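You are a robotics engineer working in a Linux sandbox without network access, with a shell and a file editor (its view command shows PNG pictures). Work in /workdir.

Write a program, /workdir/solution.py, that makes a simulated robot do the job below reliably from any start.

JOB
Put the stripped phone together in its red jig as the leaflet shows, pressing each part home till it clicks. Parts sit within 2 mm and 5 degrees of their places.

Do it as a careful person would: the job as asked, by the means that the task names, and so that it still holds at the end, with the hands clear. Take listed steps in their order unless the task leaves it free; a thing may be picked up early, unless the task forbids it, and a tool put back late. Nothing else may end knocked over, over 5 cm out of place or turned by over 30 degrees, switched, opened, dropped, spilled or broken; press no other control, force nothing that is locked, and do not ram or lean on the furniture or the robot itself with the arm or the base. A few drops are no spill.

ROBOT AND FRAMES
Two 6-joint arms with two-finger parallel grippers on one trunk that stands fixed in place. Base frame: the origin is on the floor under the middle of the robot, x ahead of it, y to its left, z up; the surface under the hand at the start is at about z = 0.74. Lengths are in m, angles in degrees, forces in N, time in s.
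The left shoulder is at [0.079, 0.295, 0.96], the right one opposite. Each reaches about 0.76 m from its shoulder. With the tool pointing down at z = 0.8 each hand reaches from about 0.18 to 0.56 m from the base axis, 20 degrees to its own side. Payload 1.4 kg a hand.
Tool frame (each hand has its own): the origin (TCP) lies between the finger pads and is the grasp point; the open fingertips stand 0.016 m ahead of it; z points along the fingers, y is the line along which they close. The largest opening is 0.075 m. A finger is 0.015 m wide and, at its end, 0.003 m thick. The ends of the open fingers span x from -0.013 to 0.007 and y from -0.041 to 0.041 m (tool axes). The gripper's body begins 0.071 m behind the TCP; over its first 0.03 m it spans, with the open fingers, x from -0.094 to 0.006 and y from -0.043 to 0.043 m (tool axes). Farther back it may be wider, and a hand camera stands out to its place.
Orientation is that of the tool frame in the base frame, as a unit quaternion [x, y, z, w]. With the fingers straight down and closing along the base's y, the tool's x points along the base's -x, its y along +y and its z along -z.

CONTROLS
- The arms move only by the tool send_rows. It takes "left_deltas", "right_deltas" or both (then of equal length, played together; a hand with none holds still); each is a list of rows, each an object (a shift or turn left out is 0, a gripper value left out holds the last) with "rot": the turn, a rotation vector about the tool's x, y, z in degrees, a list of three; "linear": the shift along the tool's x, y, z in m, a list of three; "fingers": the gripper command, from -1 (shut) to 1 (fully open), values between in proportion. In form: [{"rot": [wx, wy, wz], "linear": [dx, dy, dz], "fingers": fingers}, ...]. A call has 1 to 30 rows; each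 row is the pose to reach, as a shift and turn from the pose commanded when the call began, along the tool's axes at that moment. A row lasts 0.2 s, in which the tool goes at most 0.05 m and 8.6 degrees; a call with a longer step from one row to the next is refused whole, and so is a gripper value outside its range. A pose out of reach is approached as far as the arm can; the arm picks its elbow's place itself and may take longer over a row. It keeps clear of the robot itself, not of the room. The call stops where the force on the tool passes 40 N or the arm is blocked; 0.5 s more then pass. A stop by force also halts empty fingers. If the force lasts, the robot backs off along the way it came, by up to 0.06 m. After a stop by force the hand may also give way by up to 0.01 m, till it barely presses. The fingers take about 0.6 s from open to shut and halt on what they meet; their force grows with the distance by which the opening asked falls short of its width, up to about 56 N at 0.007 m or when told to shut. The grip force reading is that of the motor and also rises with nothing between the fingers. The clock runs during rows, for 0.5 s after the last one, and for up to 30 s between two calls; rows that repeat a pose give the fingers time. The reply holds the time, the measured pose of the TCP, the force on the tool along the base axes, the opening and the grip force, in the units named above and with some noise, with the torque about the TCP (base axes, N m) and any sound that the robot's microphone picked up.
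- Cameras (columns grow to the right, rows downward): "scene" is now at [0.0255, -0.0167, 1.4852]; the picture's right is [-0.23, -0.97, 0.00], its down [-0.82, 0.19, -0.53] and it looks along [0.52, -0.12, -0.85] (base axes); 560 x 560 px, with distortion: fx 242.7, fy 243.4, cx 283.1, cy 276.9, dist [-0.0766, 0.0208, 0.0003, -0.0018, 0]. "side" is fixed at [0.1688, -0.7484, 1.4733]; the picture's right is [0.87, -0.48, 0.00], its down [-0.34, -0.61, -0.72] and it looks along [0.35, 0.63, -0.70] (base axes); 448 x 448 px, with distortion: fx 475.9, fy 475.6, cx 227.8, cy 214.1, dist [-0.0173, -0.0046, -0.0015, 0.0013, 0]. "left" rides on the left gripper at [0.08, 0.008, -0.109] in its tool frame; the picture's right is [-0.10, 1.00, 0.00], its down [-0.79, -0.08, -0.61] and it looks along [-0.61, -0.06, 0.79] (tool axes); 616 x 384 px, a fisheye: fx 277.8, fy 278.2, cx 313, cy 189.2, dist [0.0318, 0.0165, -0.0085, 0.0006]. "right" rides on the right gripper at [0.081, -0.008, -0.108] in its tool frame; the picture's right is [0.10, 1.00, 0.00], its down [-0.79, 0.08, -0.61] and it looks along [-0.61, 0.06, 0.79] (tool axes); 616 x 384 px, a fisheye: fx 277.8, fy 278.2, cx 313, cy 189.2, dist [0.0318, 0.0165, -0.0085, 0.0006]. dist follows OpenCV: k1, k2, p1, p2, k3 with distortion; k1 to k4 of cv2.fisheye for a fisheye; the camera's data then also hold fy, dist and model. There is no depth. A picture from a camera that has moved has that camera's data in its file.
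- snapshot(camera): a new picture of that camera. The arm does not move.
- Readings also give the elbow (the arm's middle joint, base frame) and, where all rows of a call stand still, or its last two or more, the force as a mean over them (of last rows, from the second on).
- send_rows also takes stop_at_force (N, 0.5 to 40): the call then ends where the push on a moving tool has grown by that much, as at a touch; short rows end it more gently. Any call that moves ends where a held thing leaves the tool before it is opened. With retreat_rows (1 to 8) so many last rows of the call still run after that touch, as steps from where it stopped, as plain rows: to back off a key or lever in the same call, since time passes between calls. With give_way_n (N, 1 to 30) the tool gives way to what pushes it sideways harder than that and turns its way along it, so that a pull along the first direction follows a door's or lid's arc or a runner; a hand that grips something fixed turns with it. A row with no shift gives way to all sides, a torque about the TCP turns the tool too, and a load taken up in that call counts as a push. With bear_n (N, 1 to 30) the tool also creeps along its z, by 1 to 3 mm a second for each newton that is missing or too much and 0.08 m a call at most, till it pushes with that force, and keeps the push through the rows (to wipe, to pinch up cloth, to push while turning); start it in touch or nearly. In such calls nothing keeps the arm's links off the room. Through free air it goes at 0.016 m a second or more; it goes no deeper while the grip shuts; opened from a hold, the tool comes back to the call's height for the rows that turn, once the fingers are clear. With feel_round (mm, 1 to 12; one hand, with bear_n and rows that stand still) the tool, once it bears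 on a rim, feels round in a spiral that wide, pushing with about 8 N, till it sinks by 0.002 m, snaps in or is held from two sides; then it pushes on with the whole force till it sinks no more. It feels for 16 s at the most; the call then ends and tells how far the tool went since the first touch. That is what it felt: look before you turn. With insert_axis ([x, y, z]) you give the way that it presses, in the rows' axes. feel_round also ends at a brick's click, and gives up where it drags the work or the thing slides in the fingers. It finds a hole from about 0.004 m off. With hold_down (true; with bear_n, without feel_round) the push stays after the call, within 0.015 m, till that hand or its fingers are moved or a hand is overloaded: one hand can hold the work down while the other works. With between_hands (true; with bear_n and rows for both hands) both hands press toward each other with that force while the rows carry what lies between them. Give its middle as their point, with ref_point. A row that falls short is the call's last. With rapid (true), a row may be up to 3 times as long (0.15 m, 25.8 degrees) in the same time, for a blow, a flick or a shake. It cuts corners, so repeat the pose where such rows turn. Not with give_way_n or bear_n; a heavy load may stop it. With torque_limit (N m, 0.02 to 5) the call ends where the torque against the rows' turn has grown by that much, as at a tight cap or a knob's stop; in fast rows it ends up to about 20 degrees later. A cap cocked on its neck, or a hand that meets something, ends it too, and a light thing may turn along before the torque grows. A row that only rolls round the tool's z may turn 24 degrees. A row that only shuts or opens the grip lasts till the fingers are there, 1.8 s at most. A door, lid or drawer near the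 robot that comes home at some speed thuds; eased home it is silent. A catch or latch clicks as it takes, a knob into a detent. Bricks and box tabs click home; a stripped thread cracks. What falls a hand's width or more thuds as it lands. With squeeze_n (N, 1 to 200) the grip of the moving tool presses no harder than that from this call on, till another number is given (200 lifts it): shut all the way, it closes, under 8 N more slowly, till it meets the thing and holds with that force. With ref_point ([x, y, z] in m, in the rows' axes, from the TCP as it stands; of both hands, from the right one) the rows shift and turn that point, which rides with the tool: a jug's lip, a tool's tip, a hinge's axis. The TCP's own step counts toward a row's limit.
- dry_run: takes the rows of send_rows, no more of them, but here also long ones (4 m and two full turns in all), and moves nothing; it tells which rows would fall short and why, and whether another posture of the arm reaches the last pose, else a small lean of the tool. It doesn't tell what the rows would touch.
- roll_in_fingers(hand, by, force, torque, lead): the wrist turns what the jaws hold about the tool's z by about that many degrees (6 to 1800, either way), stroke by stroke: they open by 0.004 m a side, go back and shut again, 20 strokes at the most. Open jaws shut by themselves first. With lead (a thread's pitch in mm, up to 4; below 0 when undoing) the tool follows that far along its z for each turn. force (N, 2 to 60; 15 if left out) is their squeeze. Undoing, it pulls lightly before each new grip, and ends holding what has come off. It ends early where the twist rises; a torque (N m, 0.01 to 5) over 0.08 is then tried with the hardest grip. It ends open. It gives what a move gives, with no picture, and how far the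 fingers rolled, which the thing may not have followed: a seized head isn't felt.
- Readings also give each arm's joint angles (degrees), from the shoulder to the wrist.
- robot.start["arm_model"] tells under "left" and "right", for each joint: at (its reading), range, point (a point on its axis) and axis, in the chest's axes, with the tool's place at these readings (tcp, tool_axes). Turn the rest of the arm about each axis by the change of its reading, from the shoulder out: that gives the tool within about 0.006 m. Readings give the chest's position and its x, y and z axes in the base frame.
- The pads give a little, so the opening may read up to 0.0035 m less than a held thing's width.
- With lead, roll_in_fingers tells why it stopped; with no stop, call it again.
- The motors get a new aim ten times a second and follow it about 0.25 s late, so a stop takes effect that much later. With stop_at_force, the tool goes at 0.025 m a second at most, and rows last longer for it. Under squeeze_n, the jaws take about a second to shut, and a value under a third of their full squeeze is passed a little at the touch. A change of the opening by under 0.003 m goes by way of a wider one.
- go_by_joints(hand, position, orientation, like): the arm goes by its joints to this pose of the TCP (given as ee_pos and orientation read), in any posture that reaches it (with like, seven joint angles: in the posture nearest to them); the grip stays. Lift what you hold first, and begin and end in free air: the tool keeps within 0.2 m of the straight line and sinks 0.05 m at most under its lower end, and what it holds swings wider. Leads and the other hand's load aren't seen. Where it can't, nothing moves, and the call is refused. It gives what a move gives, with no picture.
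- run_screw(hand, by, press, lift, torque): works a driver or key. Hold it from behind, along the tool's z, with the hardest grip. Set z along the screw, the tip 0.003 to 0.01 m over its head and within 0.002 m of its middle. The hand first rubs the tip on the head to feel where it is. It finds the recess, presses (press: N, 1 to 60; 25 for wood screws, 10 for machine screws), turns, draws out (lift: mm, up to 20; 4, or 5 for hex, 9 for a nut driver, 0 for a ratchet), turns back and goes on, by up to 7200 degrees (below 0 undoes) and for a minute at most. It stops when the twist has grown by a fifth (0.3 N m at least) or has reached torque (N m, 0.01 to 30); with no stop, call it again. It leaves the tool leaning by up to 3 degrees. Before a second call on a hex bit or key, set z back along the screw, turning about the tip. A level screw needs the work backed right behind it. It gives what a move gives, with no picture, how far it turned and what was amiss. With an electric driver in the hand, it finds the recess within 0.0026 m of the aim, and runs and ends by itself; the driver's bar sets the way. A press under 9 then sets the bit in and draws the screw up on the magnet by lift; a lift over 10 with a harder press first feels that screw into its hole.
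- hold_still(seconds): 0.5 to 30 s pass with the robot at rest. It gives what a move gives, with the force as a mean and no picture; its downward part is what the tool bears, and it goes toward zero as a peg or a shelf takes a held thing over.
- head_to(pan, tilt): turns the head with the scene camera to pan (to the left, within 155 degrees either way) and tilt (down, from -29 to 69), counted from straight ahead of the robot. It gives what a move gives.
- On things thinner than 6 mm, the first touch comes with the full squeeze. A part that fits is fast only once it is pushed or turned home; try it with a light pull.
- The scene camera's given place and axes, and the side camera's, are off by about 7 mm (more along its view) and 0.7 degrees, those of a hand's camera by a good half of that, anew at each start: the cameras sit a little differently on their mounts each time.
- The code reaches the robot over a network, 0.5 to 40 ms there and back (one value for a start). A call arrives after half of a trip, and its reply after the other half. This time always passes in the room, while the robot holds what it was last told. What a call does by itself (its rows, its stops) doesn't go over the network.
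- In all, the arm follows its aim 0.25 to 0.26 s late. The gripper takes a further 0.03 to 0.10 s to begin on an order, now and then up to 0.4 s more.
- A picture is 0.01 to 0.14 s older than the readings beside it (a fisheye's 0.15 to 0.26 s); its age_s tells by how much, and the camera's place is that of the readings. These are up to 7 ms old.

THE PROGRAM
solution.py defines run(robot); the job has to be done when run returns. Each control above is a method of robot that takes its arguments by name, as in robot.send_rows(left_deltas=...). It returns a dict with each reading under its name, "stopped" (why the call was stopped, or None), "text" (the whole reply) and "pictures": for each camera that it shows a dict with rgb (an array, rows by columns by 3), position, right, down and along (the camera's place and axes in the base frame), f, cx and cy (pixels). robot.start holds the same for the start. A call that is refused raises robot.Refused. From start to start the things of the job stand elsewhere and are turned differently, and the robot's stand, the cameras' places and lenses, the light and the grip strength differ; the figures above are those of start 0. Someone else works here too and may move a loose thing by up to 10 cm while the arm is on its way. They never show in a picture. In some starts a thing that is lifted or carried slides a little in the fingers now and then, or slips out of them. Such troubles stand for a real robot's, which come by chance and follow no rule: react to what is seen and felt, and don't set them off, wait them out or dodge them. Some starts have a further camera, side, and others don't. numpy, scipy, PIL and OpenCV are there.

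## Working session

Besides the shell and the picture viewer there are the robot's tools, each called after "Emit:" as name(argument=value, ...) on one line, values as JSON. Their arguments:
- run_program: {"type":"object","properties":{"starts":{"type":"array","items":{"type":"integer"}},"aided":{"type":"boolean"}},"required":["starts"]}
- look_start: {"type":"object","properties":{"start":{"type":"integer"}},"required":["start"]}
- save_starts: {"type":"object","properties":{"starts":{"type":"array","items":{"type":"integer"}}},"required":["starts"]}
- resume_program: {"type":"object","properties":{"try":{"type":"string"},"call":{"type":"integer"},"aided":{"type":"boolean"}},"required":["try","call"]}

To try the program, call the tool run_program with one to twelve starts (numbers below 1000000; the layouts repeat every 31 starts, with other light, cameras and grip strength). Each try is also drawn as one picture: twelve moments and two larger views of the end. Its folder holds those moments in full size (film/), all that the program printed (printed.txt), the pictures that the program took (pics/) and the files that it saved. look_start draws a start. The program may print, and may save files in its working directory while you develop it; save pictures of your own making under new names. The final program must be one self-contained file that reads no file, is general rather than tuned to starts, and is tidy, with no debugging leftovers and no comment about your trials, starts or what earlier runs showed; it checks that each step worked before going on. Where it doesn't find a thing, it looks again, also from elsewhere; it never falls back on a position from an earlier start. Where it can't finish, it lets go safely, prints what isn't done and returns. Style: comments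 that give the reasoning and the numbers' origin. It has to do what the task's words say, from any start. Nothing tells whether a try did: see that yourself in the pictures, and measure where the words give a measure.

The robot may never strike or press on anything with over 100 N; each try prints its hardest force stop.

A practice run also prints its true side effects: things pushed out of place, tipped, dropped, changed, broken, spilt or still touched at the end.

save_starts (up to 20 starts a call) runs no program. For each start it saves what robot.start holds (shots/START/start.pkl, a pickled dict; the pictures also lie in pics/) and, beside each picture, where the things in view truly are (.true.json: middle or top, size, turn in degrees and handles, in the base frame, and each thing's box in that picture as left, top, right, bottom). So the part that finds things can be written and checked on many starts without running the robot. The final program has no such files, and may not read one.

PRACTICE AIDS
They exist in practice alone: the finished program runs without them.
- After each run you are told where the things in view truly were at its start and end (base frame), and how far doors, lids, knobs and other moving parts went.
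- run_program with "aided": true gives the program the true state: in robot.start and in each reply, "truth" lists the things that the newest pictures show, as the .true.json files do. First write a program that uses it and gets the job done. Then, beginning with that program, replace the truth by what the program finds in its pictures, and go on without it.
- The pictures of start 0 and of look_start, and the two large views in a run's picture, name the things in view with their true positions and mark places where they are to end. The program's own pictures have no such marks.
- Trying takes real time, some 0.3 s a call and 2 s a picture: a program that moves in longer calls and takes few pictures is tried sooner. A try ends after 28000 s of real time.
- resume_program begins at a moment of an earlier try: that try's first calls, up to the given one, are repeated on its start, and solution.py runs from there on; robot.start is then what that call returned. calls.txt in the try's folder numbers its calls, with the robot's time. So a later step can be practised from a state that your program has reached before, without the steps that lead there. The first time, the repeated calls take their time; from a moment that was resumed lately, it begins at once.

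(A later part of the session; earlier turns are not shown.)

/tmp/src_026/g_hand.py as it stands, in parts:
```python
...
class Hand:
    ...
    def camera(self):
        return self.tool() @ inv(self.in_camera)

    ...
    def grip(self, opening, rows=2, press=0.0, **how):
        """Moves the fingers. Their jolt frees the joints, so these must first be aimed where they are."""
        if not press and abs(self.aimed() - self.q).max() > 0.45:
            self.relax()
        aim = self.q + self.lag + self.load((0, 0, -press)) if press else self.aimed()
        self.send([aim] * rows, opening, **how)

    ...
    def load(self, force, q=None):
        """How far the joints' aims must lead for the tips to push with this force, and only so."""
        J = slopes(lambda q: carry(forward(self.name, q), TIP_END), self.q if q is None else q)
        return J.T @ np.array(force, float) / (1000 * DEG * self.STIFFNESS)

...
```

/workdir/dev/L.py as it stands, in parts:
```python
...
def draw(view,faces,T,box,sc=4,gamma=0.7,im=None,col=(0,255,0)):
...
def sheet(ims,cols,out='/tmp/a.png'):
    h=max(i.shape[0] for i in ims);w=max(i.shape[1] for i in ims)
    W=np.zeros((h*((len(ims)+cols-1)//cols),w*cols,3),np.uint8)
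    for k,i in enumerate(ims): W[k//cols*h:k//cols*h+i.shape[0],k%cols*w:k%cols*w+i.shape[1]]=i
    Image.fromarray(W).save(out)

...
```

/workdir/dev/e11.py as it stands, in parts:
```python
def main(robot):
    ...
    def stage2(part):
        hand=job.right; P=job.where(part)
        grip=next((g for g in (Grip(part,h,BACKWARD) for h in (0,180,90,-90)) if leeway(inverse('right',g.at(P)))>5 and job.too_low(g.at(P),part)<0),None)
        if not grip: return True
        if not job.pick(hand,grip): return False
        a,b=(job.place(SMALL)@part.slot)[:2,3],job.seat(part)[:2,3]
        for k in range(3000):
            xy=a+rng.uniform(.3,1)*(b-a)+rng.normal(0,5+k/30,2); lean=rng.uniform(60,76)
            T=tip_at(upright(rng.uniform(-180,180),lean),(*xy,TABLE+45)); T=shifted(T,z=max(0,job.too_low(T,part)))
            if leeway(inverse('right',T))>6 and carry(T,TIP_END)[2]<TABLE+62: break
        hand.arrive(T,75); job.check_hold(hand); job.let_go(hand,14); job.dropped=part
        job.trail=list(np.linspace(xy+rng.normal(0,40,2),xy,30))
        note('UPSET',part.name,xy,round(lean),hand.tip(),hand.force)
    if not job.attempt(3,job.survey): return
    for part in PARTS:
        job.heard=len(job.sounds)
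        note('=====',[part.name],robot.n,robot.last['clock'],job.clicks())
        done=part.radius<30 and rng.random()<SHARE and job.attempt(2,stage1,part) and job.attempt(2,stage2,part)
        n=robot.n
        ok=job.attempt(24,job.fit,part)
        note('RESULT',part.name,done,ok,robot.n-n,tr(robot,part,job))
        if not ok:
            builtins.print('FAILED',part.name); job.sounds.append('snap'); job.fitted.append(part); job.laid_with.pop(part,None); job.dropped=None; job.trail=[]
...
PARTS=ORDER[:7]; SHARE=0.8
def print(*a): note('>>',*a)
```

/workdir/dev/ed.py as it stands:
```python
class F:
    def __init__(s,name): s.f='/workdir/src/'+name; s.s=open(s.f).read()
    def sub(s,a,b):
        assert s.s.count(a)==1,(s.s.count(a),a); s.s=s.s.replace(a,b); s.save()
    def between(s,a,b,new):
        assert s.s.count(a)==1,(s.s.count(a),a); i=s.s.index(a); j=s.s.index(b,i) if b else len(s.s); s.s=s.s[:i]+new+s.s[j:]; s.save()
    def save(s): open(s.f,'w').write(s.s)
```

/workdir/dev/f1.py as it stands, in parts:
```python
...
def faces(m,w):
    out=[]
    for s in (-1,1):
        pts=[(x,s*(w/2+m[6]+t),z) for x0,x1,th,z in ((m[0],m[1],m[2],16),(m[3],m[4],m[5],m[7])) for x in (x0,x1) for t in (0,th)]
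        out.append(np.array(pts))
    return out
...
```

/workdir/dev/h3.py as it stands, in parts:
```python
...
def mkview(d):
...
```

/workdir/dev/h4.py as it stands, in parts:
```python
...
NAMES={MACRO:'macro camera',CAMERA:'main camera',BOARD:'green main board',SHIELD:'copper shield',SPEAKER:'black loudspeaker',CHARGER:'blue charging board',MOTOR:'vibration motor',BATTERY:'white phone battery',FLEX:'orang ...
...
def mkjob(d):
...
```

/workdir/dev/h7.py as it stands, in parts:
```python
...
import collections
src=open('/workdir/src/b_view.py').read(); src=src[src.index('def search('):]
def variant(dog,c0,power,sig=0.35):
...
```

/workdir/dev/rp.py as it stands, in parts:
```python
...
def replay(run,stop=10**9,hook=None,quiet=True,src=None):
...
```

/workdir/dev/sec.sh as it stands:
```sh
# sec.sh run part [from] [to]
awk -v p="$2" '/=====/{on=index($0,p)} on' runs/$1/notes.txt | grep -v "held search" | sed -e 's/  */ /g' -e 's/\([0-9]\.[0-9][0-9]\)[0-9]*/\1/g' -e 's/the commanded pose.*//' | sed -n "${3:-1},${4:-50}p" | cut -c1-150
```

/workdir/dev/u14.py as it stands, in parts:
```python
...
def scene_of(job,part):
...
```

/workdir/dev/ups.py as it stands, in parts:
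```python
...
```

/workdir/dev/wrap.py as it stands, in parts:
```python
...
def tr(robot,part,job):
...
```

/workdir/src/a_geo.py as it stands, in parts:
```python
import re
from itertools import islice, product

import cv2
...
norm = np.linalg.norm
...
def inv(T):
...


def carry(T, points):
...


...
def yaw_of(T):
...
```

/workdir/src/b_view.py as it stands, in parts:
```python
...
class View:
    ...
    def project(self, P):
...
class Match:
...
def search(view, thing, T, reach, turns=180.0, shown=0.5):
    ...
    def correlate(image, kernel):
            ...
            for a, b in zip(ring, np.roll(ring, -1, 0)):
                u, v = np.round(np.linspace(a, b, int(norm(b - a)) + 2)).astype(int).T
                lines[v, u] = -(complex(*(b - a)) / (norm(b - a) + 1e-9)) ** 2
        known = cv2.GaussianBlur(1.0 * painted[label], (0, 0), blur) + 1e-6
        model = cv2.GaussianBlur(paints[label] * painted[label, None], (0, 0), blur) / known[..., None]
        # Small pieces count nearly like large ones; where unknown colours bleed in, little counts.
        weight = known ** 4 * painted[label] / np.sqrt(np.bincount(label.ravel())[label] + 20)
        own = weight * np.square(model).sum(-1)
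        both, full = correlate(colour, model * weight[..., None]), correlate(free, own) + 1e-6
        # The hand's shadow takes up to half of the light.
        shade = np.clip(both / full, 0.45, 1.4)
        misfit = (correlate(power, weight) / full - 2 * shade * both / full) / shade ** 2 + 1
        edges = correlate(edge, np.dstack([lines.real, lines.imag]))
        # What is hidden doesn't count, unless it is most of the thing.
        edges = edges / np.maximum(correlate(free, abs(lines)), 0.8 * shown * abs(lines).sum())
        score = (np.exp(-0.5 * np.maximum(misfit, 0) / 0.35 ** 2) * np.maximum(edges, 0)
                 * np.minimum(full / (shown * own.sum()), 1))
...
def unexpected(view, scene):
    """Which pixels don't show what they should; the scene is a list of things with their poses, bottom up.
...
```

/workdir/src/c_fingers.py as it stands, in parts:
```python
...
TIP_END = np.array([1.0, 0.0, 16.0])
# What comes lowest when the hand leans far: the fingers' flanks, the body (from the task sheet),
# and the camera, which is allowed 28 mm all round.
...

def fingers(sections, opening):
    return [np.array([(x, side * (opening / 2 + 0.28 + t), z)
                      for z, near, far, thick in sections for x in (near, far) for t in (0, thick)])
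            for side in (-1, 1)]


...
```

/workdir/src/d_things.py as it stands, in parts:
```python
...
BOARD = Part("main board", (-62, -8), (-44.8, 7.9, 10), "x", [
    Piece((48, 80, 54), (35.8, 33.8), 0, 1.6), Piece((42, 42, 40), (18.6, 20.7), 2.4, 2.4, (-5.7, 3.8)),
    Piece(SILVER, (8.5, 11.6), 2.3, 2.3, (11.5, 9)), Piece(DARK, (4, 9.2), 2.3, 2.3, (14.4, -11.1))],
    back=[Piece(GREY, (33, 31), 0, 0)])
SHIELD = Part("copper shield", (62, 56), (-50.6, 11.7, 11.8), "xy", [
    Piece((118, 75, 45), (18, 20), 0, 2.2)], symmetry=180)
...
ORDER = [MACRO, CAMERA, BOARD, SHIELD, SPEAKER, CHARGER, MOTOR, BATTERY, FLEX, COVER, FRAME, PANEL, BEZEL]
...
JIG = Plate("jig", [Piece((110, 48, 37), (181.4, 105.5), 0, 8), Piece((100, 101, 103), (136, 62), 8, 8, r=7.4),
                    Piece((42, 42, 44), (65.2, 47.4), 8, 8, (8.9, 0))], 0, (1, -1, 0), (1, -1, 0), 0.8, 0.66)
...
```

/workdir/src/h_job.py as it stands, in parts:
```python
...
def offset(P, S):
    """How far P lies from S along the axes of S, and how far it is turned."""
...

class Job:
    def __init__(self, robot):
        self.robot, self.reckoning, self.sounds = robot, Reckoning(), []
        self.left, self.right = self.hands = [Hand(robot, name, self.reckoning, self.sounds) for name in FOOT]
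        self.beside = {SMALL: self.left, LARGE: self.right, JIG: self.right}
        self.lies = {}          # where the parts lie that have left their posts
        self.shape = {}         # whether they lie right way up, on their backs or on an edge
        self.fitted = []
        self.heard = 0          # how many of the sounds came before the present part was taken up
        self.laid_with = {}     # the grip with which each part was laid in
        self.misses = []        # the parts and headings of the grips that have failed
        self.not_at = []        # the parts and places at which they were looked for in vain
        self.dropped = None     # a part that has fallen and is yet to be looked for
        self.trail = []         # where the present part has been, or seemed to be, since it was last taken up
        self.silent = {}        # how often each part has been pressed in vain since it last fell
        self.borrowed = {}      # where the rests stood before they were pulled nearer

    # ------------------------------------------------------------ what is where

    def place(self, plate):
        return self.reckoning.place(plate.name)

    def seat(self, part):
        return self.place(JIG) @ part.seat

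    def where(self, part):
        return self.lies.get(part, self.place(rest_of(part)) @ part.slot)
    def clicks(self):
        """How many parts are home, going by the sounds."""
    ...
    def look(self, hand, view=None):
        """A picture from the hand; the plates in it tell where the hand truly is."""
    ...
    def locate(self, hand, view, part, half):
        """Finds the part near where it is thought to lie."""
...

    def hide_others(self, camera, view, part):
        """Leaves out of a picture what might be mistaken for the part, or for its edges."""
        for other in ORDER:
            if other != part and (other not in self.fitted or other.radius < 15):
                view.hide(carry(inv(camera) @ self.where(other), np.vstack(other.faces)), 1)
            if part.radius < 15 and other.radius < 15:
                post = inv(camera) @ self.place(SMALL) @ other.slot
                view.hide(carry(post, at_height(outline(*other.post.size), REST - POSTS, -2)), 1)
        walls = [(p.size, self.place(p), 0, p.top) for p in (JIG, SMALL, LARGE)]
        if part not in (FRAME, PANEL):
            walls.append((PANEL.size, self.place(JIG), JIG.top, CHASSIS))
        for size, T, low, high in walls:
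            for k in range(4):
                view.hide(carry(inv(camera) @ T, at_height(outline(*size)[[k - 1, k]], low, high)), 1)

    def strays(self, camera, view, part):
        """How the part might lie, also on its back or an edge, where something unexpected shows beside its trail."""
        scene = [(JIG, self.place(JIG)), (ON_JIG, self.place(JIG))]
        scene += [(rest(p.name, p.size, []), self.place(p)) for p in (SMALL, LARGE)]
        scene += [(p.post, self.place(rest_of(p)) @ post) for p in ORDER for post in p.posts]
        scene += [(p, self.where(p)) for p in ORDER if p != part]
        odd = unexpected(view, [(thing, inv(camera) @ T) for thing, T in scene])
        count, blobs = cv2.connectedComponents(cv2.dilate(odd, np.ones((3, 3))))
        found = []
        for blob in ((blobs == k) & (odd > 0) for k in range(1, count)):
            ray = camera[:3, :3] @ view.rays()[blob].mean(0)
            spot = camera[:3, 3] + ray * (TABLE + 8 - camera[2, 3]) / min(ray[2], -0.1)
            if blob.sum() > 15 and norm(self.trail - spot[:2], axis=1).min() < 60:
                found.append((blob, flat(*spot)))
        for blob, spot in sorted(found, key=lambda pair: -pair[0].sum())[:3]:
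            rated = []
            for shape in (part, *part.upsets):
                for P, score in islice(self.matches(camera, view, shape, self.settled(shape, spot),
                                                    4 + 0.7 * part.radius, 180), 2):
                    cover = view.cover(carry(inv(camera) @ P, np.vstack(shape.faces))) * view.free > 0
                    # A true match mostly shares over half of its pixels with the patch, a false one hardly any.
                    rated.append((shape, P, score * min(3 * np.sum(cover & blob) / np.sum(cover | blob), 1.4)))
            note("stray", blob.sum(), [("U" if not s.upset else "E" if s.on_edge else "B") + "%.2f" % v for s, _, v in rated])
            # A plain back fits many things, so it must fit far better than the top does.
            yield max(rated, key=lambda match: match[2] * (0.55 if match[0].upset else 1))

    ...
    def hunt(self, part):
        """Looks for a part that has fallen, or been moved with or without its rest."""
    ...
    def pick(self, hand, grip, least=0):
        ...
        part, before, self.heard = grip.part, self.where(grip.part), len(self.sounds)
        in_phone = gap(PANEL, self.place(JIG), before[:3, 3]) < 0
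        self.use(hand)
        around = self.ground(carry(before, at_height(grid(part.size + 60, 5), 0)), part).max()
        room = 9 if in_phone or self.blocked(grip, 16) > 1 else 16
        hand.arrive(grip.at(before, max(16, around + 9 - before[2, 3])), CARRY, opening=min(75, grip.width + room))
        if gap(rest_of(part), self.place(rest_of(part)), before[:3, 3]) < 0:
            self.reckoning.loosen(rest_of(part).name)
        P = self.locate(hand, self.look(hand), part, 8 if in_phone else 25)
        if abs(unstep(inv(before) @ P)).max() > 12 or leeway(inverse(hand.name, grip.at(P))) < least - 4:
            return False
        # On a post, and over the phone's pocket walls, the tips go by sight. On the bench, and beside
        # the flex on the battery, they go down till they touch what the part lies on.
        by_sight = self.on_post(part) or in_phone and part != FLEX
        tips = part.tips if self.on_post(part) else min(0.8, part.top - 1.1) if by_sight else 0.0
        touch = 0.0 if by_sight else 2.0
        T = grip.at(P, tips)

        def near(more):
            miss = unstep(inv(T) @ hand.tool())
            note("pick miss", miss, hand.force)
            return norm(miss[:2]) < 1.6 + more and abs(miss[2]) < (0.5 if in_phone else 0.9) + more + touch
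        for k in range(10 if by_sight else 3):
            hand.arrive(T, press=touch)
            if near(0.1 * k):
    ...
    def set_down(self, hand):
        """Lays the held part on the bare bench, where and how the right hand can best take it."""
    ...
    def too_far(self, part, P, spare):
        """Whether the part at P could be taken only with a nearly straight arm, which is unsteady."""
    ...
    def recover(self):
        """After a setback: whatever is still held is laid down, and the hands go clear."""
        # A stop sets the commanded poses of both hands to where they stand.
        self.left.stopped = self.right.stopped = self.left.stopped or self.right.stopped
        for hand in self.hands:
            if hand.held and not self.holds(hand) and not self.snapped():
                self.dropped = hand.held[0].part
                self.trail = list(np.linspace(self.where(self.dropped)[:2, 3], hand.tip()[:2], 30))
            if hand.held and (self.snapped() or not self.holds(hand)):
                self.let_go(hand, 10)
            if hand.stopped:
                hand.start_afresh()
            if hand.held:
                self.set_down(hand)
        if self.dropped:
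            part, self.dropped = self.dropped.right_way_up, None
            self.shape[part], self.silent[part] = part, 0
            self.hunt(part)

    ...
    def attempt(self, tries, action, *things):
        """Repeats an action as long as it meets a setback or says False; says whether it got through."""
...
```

View /tmp/a.png

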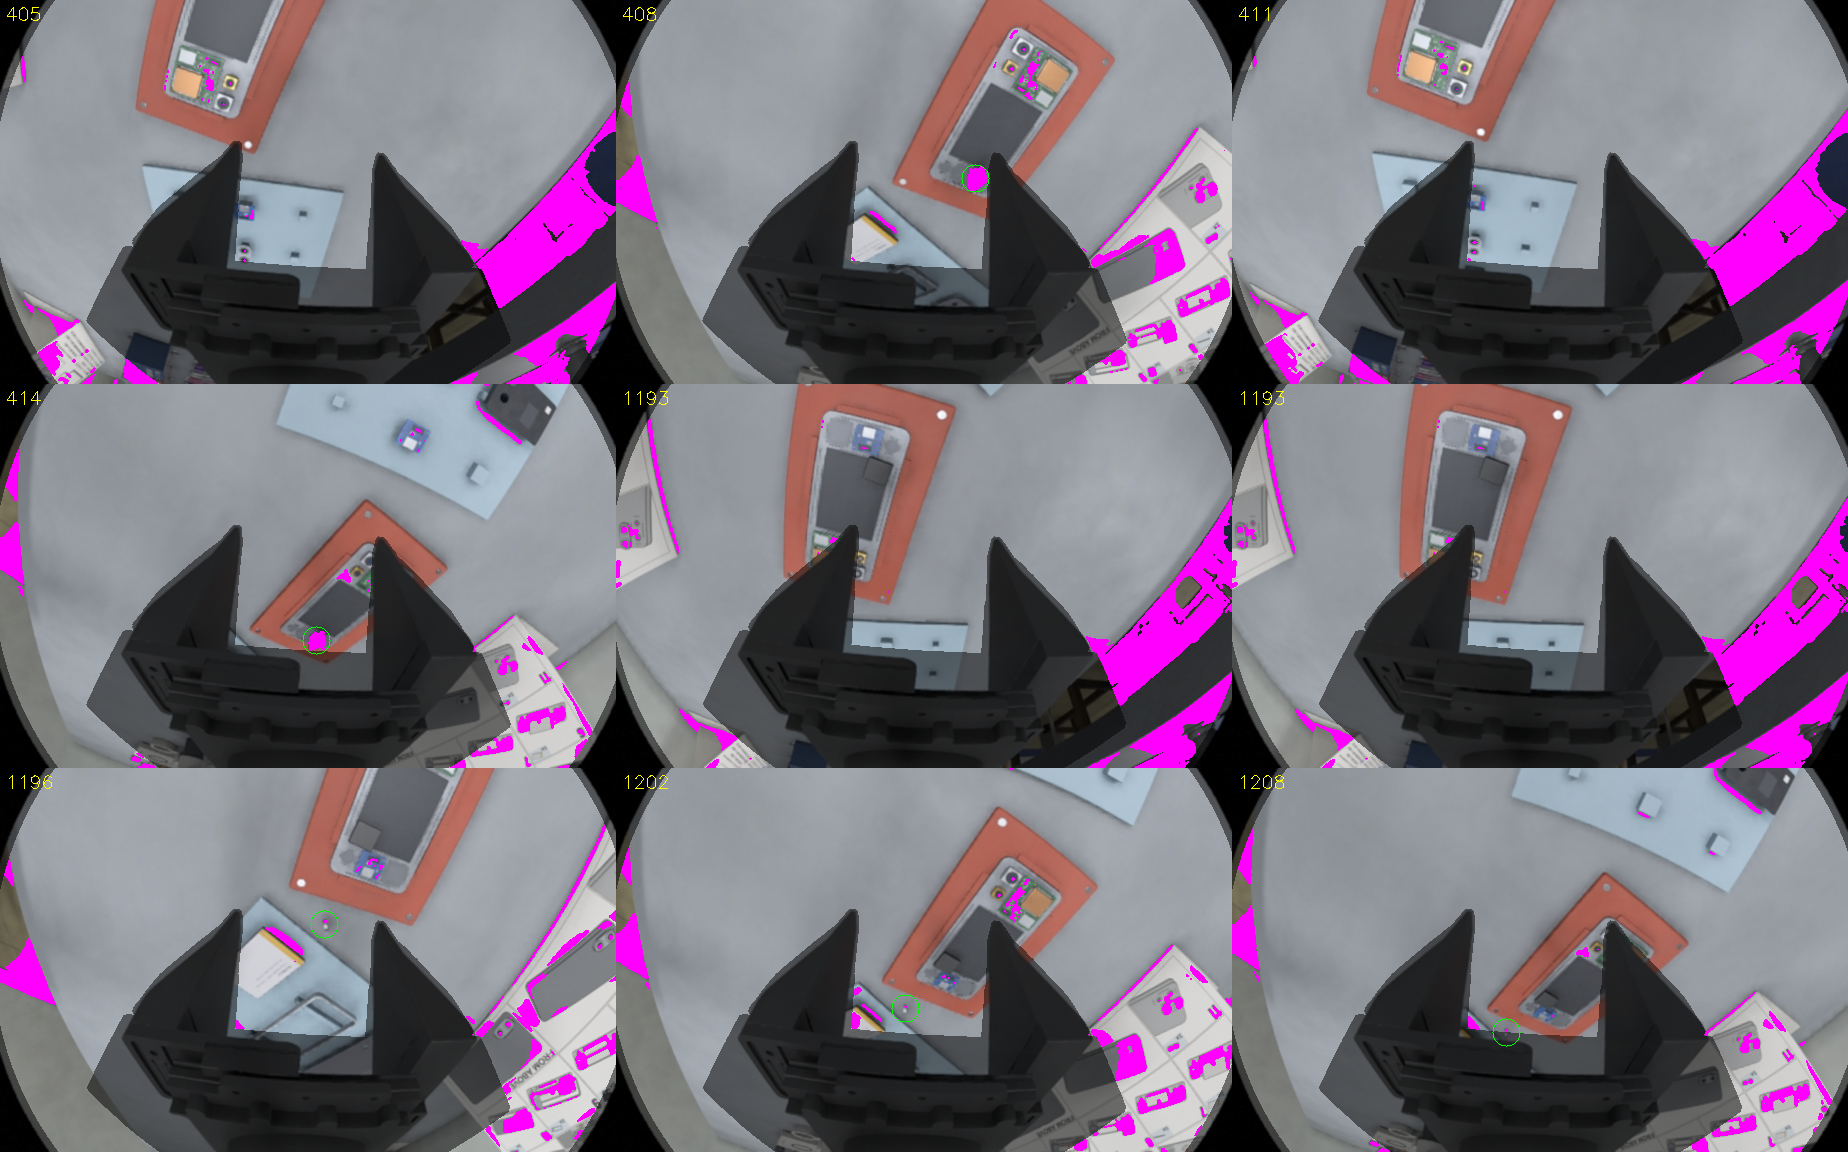

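```bash
cd /workdir; export OMP_NUM_THREADS=1 OPENBLAS_NUM_THREADS=1; cat dev/rp.py | head -30; grep -B1 -A10 "look 414" runs/027_start45/notes.txt | cut -c1-130; cat > dev/u16.py <<'E'
exec(open('/workdir/dev/u14.py').read().split("if __name__")[0])
def note(*a): print('  ',*a)
def nm(sh): return 'E' if sh.on_edge else 'B' if sh.upset else 'U'
ims=[]
for a in sys.argv[1:]:
    run,ii=a.split(':'); D={d['i']:d for d in pickle.load(open(f'/workdir/ds3/h{run}.pkl','rb'))}
    for i in map(int,ii.split(',')):
        d=D[min(D,key=lambda k:abs(k-i))]; p=d['p']=BY[d['part']]; job=mkjob(d); v=mkview(d); cam=d['camera']; c=1e3*np.array(d['truth'][NAMES[p]]['centre'])
        job.trail=list(np.linspace(c[:2],job.place(JIG)[:2,3],10)); print(d['i'],p.name,c)
        u,w=v.project(carry(inv(cam),c)); x0=int(np.clip(u-75,0,616-150)); y0=int(np.clip(w-75,0,384-110)); box=(x0,y0,x0+150,y0+110)
        im=draw(v,[],None,box,sc=4); ims.append(im.copy())
        for sh,P,sc in job.strays(cam,v,p):
            print(nm(sh),P[:3,3]-c,yaw_of(P),sc); draw(v,sh.faces[:1],inv(cam)@P,box,sc=4,im=im)
        ims.append(im)
sheet(ims,2)
E
python3 dev/u16.py 027_start45:408,414
```

```text
# replay a run's own solution.py against its log; hooks get (index, hand, view)
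import glob,pickle,sys,io,contextlib
import numpy as np
class Done(Exception): pass
class Replay:
    class Refused(Exception): pass
    def __init__(s,L,stop=10**9): s.L=L; s.i=0; s.start=L[0][1]; s.stop=stop
    def __getattr__(s,name):
        def g(**kw):
            s.i+=1
            if s.i>=min(len(s.L),s.stop): raise Done()
            t,r,c=s.L[s.i]
            assert c[0]==name,(s.i,c[0],name)
            return r
        return g
def replay(run,stop=10**9,hook=None,quiet=True,src=None):
    d=f"/workdir/runs/{run}"
    L=pickle.load(open(d+'/log.pkl','rb'))
    G={}; exec((src or open(d+'/solution.py').read()).replace("open('notes.txt','w')","open('/tmp/notes.txt','w')"),G)
    R=Replay(L,stop); P=G['Proxy'](R)
    if hook: hook(G,R)
    try:
        with contextlib.redirect_stdout(io.StringIO() if quiet else sys.stdout): G['main'](P)
    except Done: pass
    return G
   [413 send_rows] ['stops so far: 1']
   look 414 right ['jig', 'small rest'] innov [-0.83 -0.55  0.13]
   hunt U [ 589.25 -135.04  753.  ] -104 8 0.20252787859900423 TRUTH [ -5.9 -12.6   0. ] tilt 88 z [10. 30.]
   stray 431 ['U0.25', 'U0.13', 'B0.63', 'B0.41', 'E0.33', 'E0.19', 'E0.00', 'E0.30']
   hunt B [ 589.03 -136.63  752.  ] -7 0 0.7293463050314901 TRUTH [ -5.9 -12.6   0. ] tilt 88 z [10. 30.]
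   hunt U [ 587.99 -131.75  753.  ] 0 8 0.2650918211280014 TRUTH [ -5.9 -12.6   0. ] tilt 88 z [10. 30.]
   hunt U [ 569.73 -127.18  752.  ] 84 0 0.20965907003154913 TRUTH [ -5.9 -12.6   0. ] tilt 88 z [10. 30.]
   hunt U [542.72  36.58 744.3 ] 3 0 0.11861771064522918 TRUTH [ -5.9 -12.6   0. ] tilt 88 z [10. 30.]
   hunt U [593.56  35.08 744.3 ] -15 0 0.033377613294073655 TRUTH [ -5.9 -12.6   0. ] tilt 88 z [10. 30.]
   stage loudspeaker [ 589.03 -136.63  752.  ] -6.923076923076919 False
   relay right Grip(-90, -38, 0.0)
   [415 send_rows] ['stops so far: 1']
408 loudspeaker [ 582. -188.  760.]
   stray 388 ['U0.17', 'U0.27', 'B0.43', 'B0.10', 'E0.63', 'E0.12', 'E0.62', 'E0.01']
E [ 0.08  0.69 -8.  ] 76.15384615384617 0.6271232867784874
   stray 256 ['U0.04', 'U0.09', 'B0.22', 'B0.10', 'E0.09', 'E0.18', 'E0.09', 'E0.03']
B [-4.05 80.27 -8.  ] 6.590480841796319e-15 0.21814394259999825
414 loudspeaker [ 582. -188.  760.]
   stray 268 ['U0.31', 'U0.08', 'B0.49', 'B0.10', 'E0.62', 'E0.06', 'E0.58', 'E0.08']
E [-0.45 -0.69 -8.  ] 90.0 0.6181622092708975
   stray 103 ['U0.14', 'U0.00', 'B0.27', 'B0.00', 'E0.00', 'E0.00', 'E0.00', 'E0.00']
B [-26.67  83.44  -7.2 ] 6.923076923076938 0.26893341989300745
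```

View /tmp/a.png

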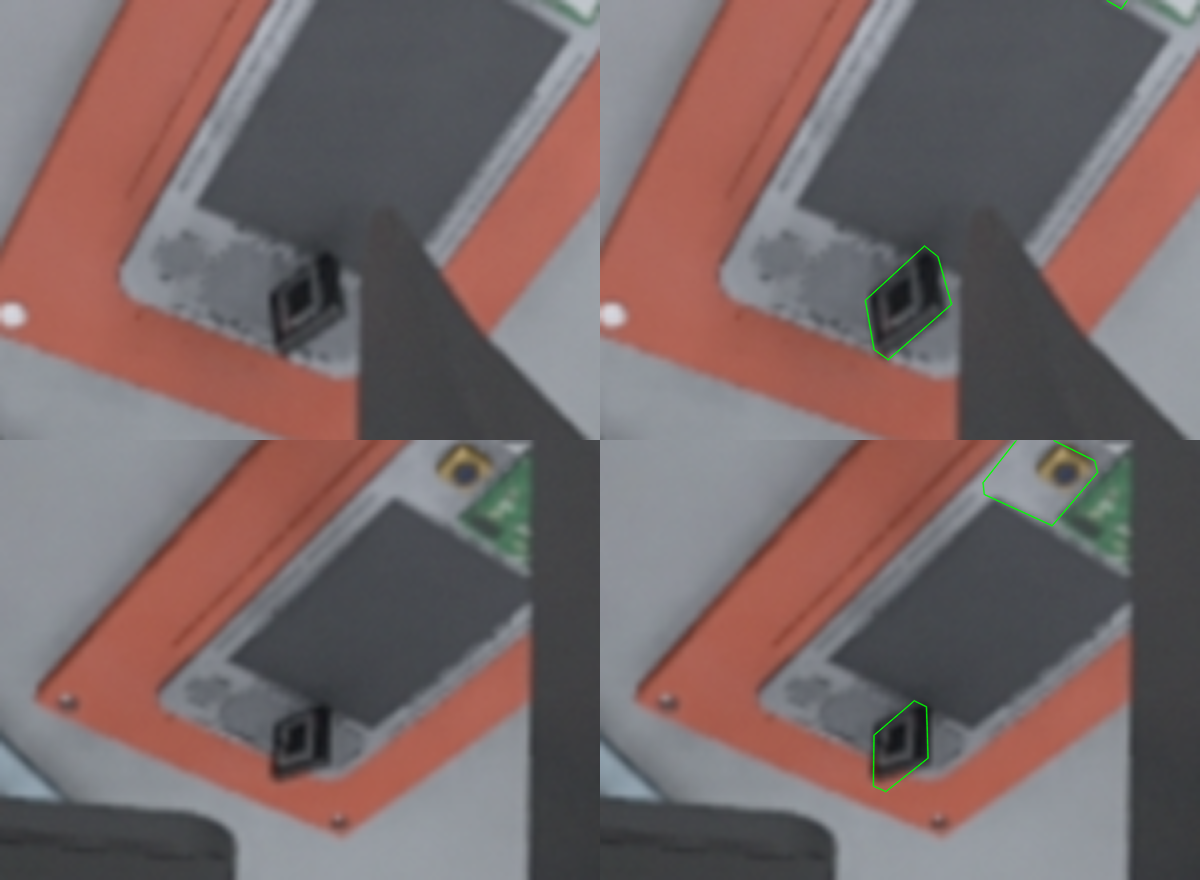

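```bash
cd /workdir; export OMP_NUM_THREADS=1 OPENBLAS_NUM_THREADS=1; cat > dev/dump5.py <<'E'
# replay a run and save the job's own state at each hunt view
import sys,copy; exec(open('/workdir/dev/rp.py').read())
run=sys.argv[1]; stop=int(sys.argv[2]) if len(sys.argv)>2 else 10**9; out=[]
def hook(G,R):
    old=G['Job'].candidates
    def cand(job,camera,view,part,around):
        hand=min(job.hands,key=lambda h:abs(h.camera()-camera).max())
        out.append(dict(run=run,i=R.i,part=part.name,pic=hand.picture,opening=hand.opening,in_camera=hand.in_camera,grey=view.grey,camera=camera,
          plates={p.name:job.place(p) for p in (G['JIG'],G['SMALL'],G['LARGE'])},lies={p.name:T for p,T in job.lies.items()},fitted=[p.name for p in job.fitted],trail=list(job.trail),around=around,truth=dict(job.robot.truth)))
        return old(job,camera,view,part,around)
    G['Job'].candidates=cand
try: replay(run,stop,hook)
finally: pickle.dump(out,open(f'/workdir/ds3/live{run}.pk','wb')); print(len(out))
E
time python3 dev/dump5.py 027_start45 416 2>&1 | tail -3; cat > dev/u17.py <<'E'
exec(open('/workdir/dev/u14.py').read().split("if __name__")[0])
d=pickle.load(open('/workdir/ds3/live027_start45.pk','rb'))[-1]
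p=d['p']=BY[d['part']]; job=mkjob(d); job.lies={BY[n]:T for n,T in d['lies'].items()}; v=mkview(d); cam=d['camera']
print(d['i'],job.place(JIG)[:2,3],yaw_of(job.place(JIG)),{n:offset(T,job.seat(BY[n])) for n,T in d['lies'].items()})
odd=unexpected(v,[(t,inv(cam)@T) for t,T in scene_of(job,p)])
box=(230,110,430,290); im=draw(v,[],None,box,sc=4); im2=im.copy()
im2[cv2.resize(odd[110:290,230:430],None,fx=4,fy=4,interpolation=0)>0]=(255,0,255)
for t,T in scene_of(job,p): draw(v,t.faces,inv(cam)@T,box,sc=4,im=im)
sheet([im,im2],2)
E
python3 dev/u17.py
```

```text
9
414 [ 588.84 -170.93] -92.86587642924906 {'macro camera': array([-15.67,  -2.49,   1.26]), 'main camera': array([-12.03,  -5.02,   1.1 ]), 'main board': array([-13.44,  -4.81,   1.28]), 'copper shield': array([ 0.05,  0.49, -0.1 ]), 'loudspeaker': array([-91.23, -13.31, -36.1 ])}
real	3m29.679s
user	3m13.328s
sys	0m1.582s
```

View /tmp/a.png

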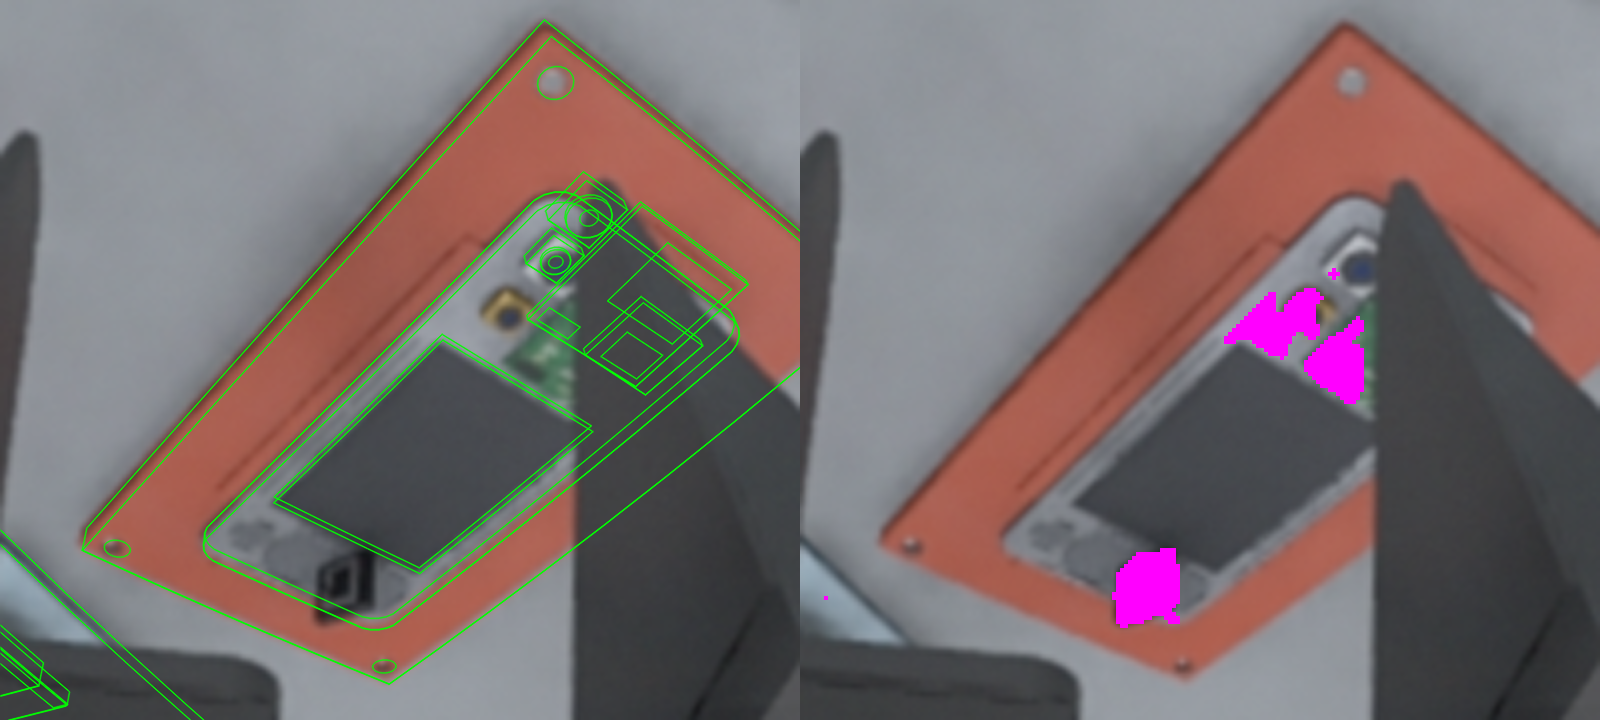

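```bash
cd /workdir; grep -n "self.lies\|self.borrowed\|job.borrowed\|not_at\|self.trail" src/h_job.py
```

```text
46:        self.lies = {}          # where the parts lie that have left their posts
52:        self.not_at = []        # the parts and places at which they were looked for in vain
54:        self.trail = []         # where the present part has been, or seemed to be, since it was last taken up
56:        self.borrowed = {}      # where the rests stood before they were pulled nearer
67:        return self.lies.get(part, self.place(rest_of(part)) @ part.slot)
119:        left = [p for p in ORDER if rest_of(p) is plate and (p not in self.lies or self.on_post(p))]
225:        self.lies[part] = level(T, P[2, 3]) if is_level(P) else T
226:        note("   fit", offset(self.lies[part], before), round(self.lies[part][2, 3] - TABLE, 1), "tilt", np.arccos([P[2, 2] - 1e-9, T[2, 2] - 1e-9]) / DEG, tr(self.robot, part, self))
227:        return self.lies[part]
256:            if blob.sum() > 15 and norm(self.trail - spot[:2], axis=1).min() < 60:
281:            self.lies.pop(part, None)
283:        self.trail.append(self.where(part)[:2, 3])
289:            around = flat(*self.trail[int(along * (len(self.trail) - 1))] + (x, y), TABLE + 6)
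296:                score *= np.interp(norm(self.trail - P[:2, 3], axis=1).min(), (15, 40, 110, 220), (1.15, 1, 1, 0.75))
297:                score *= 0.6 ** any(p is shape and norm((P - T)[:2, 3]) < 6 for p, T in self.not_at)
304:        self.shape[part], self.lies[part] = best
388:        self.trail = []
404:        self.lies[grip.part], hand.held = self.settled(grip.part, hand.tool() @ held), None
411:        others += [(p, P) for p, P in self.lies.items() if p != part and p not in self.fitted]
594:                self.borrowed.setdefault(plate, start)
595:                self.lies.pop(part, None)
662:            if not self.lies_right(self.laid_with[part], 2.6 if first or "snap" in self.sounds[self.heard:] else 1.4):
683:            self.lies[part] = self.seat(part)
693:                self.trail = list(np.linspace(self.where(self.dropped)[:2, 3], hand.tip()[:2], 30))
716:            self.not_at.append((shape, self.where(part)))
719:        self.lies[part], self.trail = self.seat(part), []
725:        if abs(offset(self.place(plate), self.borrowed[plate])).max() < 20:
727:        self.pull(plate, self.borrowed[plate])
762:    for plate in job.borrowed:
```

```bash
cd /workdir; cat > /tmp/edit2.py <<'E'
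exec(open('/workdir/dev/ed.py').read())
f=F('a_geo.py')
f.sub("import re\n","import re\nfrom collections import UserDict\n")
f=F('b_view.py')
f.sub("correlate(free, own) + 1e-6","np.maximum(correlate(free, own), 1e-6)")
f=F('h_job.py')
f.sub('''class Job:
''','''class Places(UserDict):
    """Poses that are kept relative to the fixed jig, since the reckoning's frame shifts as it learns."""

    def __init__(self, reckoning):
        super().__init__()
        self.reckoning = reckoning

    def __setitem__(self, thing, T):
        self.data[thing] = inv(self.reckoning.place(JIG.name)) @ T

    def __getitem__(self, thing):
        T = self.data[thing]
        return self.reckoning.place(JIG.name) @ T


class Job:
''')
f.between("        self.lies = {} ","\n    # ------------------------------------------------------------ what is where",'''        self.lies = Places(self.reckoning)      # where the parts lie that have left their posts
        self.borrowed = Places(self.reckoning)  # where the rests stood before they were pulled nearer
        self.shape = {}         # whether a part lies right way up, on its back or on an edge
        self.fitted = []
        self.heard = 0          # how many of the sounds came before the present part was taken up
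        self.laid_with = {}     # the grip with which each part was laid in
        self.misses = []        # the parts and headings of the grips that have failed
        self.not_at = []        # the parts and places at which they were looked for in vain
        self.dropped = None     # a part that has fallen and is yet to be looked for
        self.trail = []         # where the present part has been, or seemed to be, since it was last taken up
        self.silent = {}        # how often each part has been pressed in vain since it last fell
''')
f.sub('''    def hide_others(self''','''    def doubts(self, part, P):
        """How often the part, lying so, has been looked for in vain at P."""
        return sum(p is part and norm((P - T)[:2, 3]) < 6 for p, T in self.not_at)

    def hide_others(self''')
f.sub("                score *= 0.6 ** any(p is shape and norm((P - T)[:2, 3]) < 6 for p, T in self.not_at)\n","                score *= 0.65 ** self.doubts(shape, P)\n")
f.sub('''            if blob.sum() > 15 and norm(self.trail - spot[:2], axis=1).min() < 60:
''','''            # Behind the jig lies the leaflet, with pictures of the parts.
            reach = 130 if spot[0] < self.place(JIG)[0, 3] + 60 else 60
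            if (15 < blob.sum() < 8 * (part.radius * view.focal[0] / norm(spot - camera[:3, 3])) ** 2
                    and norm(self.trail - spot[:2], axis=1).min() < reach):
''')
f.sub("key=lambda pair: -pair[0].sum())[:3]:","key=lambda pair: -pair[0].sum())[:4]:")
f.sub('''        P = self.locate(hand, self.look(hand), part, 8 if in_phone else 25)
''','''        try:
            P = self.locate(hand, self.look(hand), part, 8 if in_phone else 25)
        except Lost:
            # A part that leans on something may match only from afar. If it was found here again, it is here.
            self.misses.append((part, grip.heading))
            P = self.where(part)
            if not self.doubts(part, P):
                raise
''')
f.sub('''            if hand.held:
                self.set_down(hand)
        if self.dropped:''','''            if hand.held:
                part = hand.held[0].part.right_way_up
                self.set_down(hand)
                self.hunt(part)
        if self.dropped:''')
E
python3 /tmp/edit2.py; python3 --version; python3 dev/ups.py 027_start2 camera 0 40 | cut -c1-100; python3 dev/ups.py 027_start2 loud 0 40 | cut -c1-100; grep -c UPSET runs/027_start2/notes.txt
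```

```text
Python 3.13.15
locate macro camera 0.51 [ 0.5 0.5 -5.63]
closed 7.9 21.4 [ 0.1 -0.44 -0.05 0.07 0.34 0.08]
locate macro camera 0.37 [1.5 0. 0. ]
closed 8.5 19.5 [ 0.06 -1.45 -1.96 0.61 0.23 0.46]
UPSET macro camera [ 508 -109] 65 [ 509 -109 800] [-0.9 -0.5 0.2]
[48] hunt U [550 -48.82 740 ] 32 0 0.60 TRUTH abs [556 -30.] yaw -147 tilt 0 z [0. 5.]
relay left Grip(-90, 32, 0)
locate macro camera 0.5 [-1. -4. -5.63]
closed 7.6 32.2 [-0.84 0.08 -0.88 0. 0.13 0.08]
locate macro camera 0.58 [-1.5 -5.5 -0. ]
closed 8.1 26.8 [-0.08 2.37 -0.47 0.15 0.15 0.08]
locate macro camera 0.58 [-1. -1. -0.]
[74 send_rows] ['heard: snap']
HOME? ['snap'] TRUTH [ -0.1 -0.2 179 ] tilt 0 z [10. 15.]
RESULT macro camera True True 33 TRUTH [ -0.1 -0.2 179 ] tilt 0 z [10. 15.]
locate main camera 0.57 [0.5 0.5 4.5]
closed 11.2 23.2 [ 1.78 0.36 1. -0.18 -0.04 0.09]
locate main camera 0.67 [-4.5 0.5 0. ]
closed 27.79 0.1 [ 3.59 4.54 -8.37 -0.66 -0.02 -0.51]
>> Setback: the fingers missed the main camera.
locate main camera 0.65 [ 0. -0. 0.]
closed 27.40 0.0 [ 3.32 5.29 -8.2 -0.81 -0.12 -1.11]
>> Setback: the fingers missed the main camera.
locate main camera 0.55 [ 1.5 -2. -0. ]
closed 10.9 20.0 [-0.25 -2.56 -1.11 0.12 0.45 -0.07]
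locate main camera 0.49 [-0. 0. 0.]
[131 send_rows] ['heard: snap']
HOME? ['snap'] TRUTH [-0.1 -0.2 -1. ] tilt 0 z [10. 15.]
RESULT main camera False True 28 TRUTH [-0.1 -0.2 -1. ] tilt 0 z [10. 15.]
of 29
relay left Grip(0, 16, 0)
locate loudspeaker 0.74 [0.5 0.5 0. ]
closed 15.9 15.6 [-0.19 0.33 0.34 0.04 0.14 0.04]
locate loudspeaker 0.78 [-2.5 -1.5 -0. ]
closed 17.2 16.0 [ 0.08 1.16 -0.63 0.09 -0.14 0.17]
locate loudspeaker 0.69 [0.5 1.5 0. ]
[276 send_rows] ['heard: snap']
HOME? ['snap'] TRUTH [0.1 0.4 0. ] tilt 0 z [10. 15.]
RESULT loudspeaker False True 27 TRUTH [0.1 0.4 0. ] tilt 0 z [10. 15.]
of 9
1
```

```bash
cd /workdir; sh dev/sec.sh 027_start2 "main camera" 1 26; grep -h "spot" runs/027_start2/notes.txt | head -20| cut -c1-80 | tr '\n' ';'; grep -c "missed" runs/027_start*/notes.txt; grep "overview" runs/027_start2/notes.txt | head -3
```

```text
 ===== ['main camera'] 75 230.2 1
 look 79 left ['small rest'] innov [-0.56 -1.6 -1.91]
 locate main camera 0.57 [0.5 0.5 4.5]
 fit [ 0.38 0.35 -0.44] 13.0 tilt [0. 0.08] TRUTH abs [490. 50.] yaw -57.0 tilt 0 z [13. 18.]
 pick miss [ 1.43 0.24 0.37 0.05 -0.08 -0.17] [0.8 0. 1.4]
 pick miss [ 2.44 0.32 0.96 -0.05 -0.12 -0.06] [ 2.4 -1.4 0. ]
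 pick miss [-0.7 -1.22 -1.81 0.4 -0.46 -0.19] [ 0.6 -0.4 0.4]
 pick miss [ 0.83 0.96 3.56 -0.28 0.28 0.1 ] [ 3.3 -1.9 -0.3]
 pick miss [ 1.62 0.3 0.6 -0.12 0.1 -0.05] [ 2.9 -3.3 -0.9]
 pick miss [ 2.02 0.15 0.96 -0.18 -0.04 0.09] [ 0.6 -0.8 -0.1]
 closed 11.2 23.2 [ 1.78 0.36 1. -0.18 -0.04 0.09]
 spot [370. -75.] -45.0 76.75
 look 92 right [] innov [0. 0. 0.]
 locate main camera 0.67 [-4.5 0.5 0. ]
 fit [-4.14 0.44 0.11] 0.0 tilt [0. 0.02] TRUTH abs [377. -59.] yaw -42.0 tilt 0 z [0. 5.]
 pick miss [ 2.08 4.78 -8.59 -0.81 -0.45 -0.6 ] [ 1.4 -1.4 8.3]
 pick miss [ 2.75 5.34 -8.5 -0.66 -0.22 -0.78] [ 1.1 -0.6 8.7]
 pick miss [ 3.59 4.54 -8.37 -0.66 -0.02 -0.51] [-0.8 -0.4 8.7]
 closed 27.79 0.1 [ 3.59 4.54 -8.37 -0.66 -0.02 -0.51]
 >> Setback: the fingers missed the main camera.
 look 99 right [] innov [0. 0. 0.]
 locate main camera 0.65 [ 0. -0. 0.]
 fit [ 0.34 -0.22 0.1 ] 0.0 tilt [0. 0.04] TRUTH abs [377. -59.] yaw -42.0 tilt 0 z [0. 5.]
 pick miss [ 3.47 6.2 -8.12 -0.93 -0.23 -0.88] [0.7 0.5 9.3]
 pick miss [ 2.92 5.25 -8.55 -1.02 -0.22 -0.64] [1.7 0.3 8.7]
 pick miss [ 3.32 5.29 -8.2 -0.81 -0.12 -1.11] [-0.8 -1.2 8. ]
   spot [ 370. -100.] -45.0 77.36159462100301;   spot [370. -75.] -45.0 76.76178542649777;   spot [370. -75.] -45.0 76.75512318472929;   spot [370. -75.] -45.0 76.74318500750384;   spot [370. -75.] -45.0 76.72040778044689;   spot [370. -75.] -90.0 78.93170266349932;   spot [370. -75.] -90.0 78.94441590922084;   spot [370. -50.] -90.0 78.41450351950614;runs/027_start14/notes.txt:1
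runs/027_start2/notes.txt:6
runs/027_start33/notes.txt:10
runs/027_start45/notes.txt:25
   overview jig [ 533. -168.] -87.56756756756758 0.7905920466362732
   overview small rest [549.41 106.91] -55.71428571428573 0.5515640678450408
   overview large rest [ 512.42 -464.58] -111.42857142857144 0.5252342320835087
```

```bash
cd /workdir; python3 - <<'E'
exec(open('/workdir/dev/ed.py').read())
f=F('c_fingers.py')
f.between("# What comes lowest","\n\n\ndef fingers",'''# What comes lowest when the hand leans far: the fingers' flanks, the body (from the task sheet, and
# 15 mm more for the wrist's sag), and the camera, which is allowed 28 mm all round.
BULK = np.array([(x, y, z) for y in range(-60, 61, 5) for x, z in (
    (-40, -20), (-61, -40), (-84, -58), (-108, -71), (-120, -86), (-130, -101), (108, -95), (108, -120))])''')
s=open('/workdir/dev/e11.py').read()
s=s[:s.index("    for part in PARTS:")]+'''    parts=[p for p in ORDER[:7] if p is not SHIELD and not job.too_far(p,job.where(p),8)]
    parts=[parts[i] for i in sorted(rng.permutation(len(parts))[:3])]
    if BOARD in parts: parts.insert(parts.index(BOARD)+1,SHIELD)
    job.to_do=lambda: [p for p in parts if p not in job.fitted]
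    for part in parts:
        job.heard=len(job.sounds)
        note('=====',[part.name],robot.n,robot.last['clock'],job.clicks())
        done=job.attempt(3,stage1,part) and job.attempt(2,stage2,part)
        n=robot.n; ok=False
        while not ok and robot.n<n+170: ok=job.attempt(1,job.fit,part)
        note('RESULT',part.name,done,ok,robot.n-n,tr(robot,part,job))
        if not ok or robot.n>380: break
    job.attempt(3,job.leave)
def print(*a): note('>>',*a)
'''
s=s.replace("lean=rng.uniform(60,76)","lean=rng.uniform(50,70)")
open('/workdir/dev/e11.py','w').write(s)
E
sh dev/mk.sh e11
```

```text
(no output)
```

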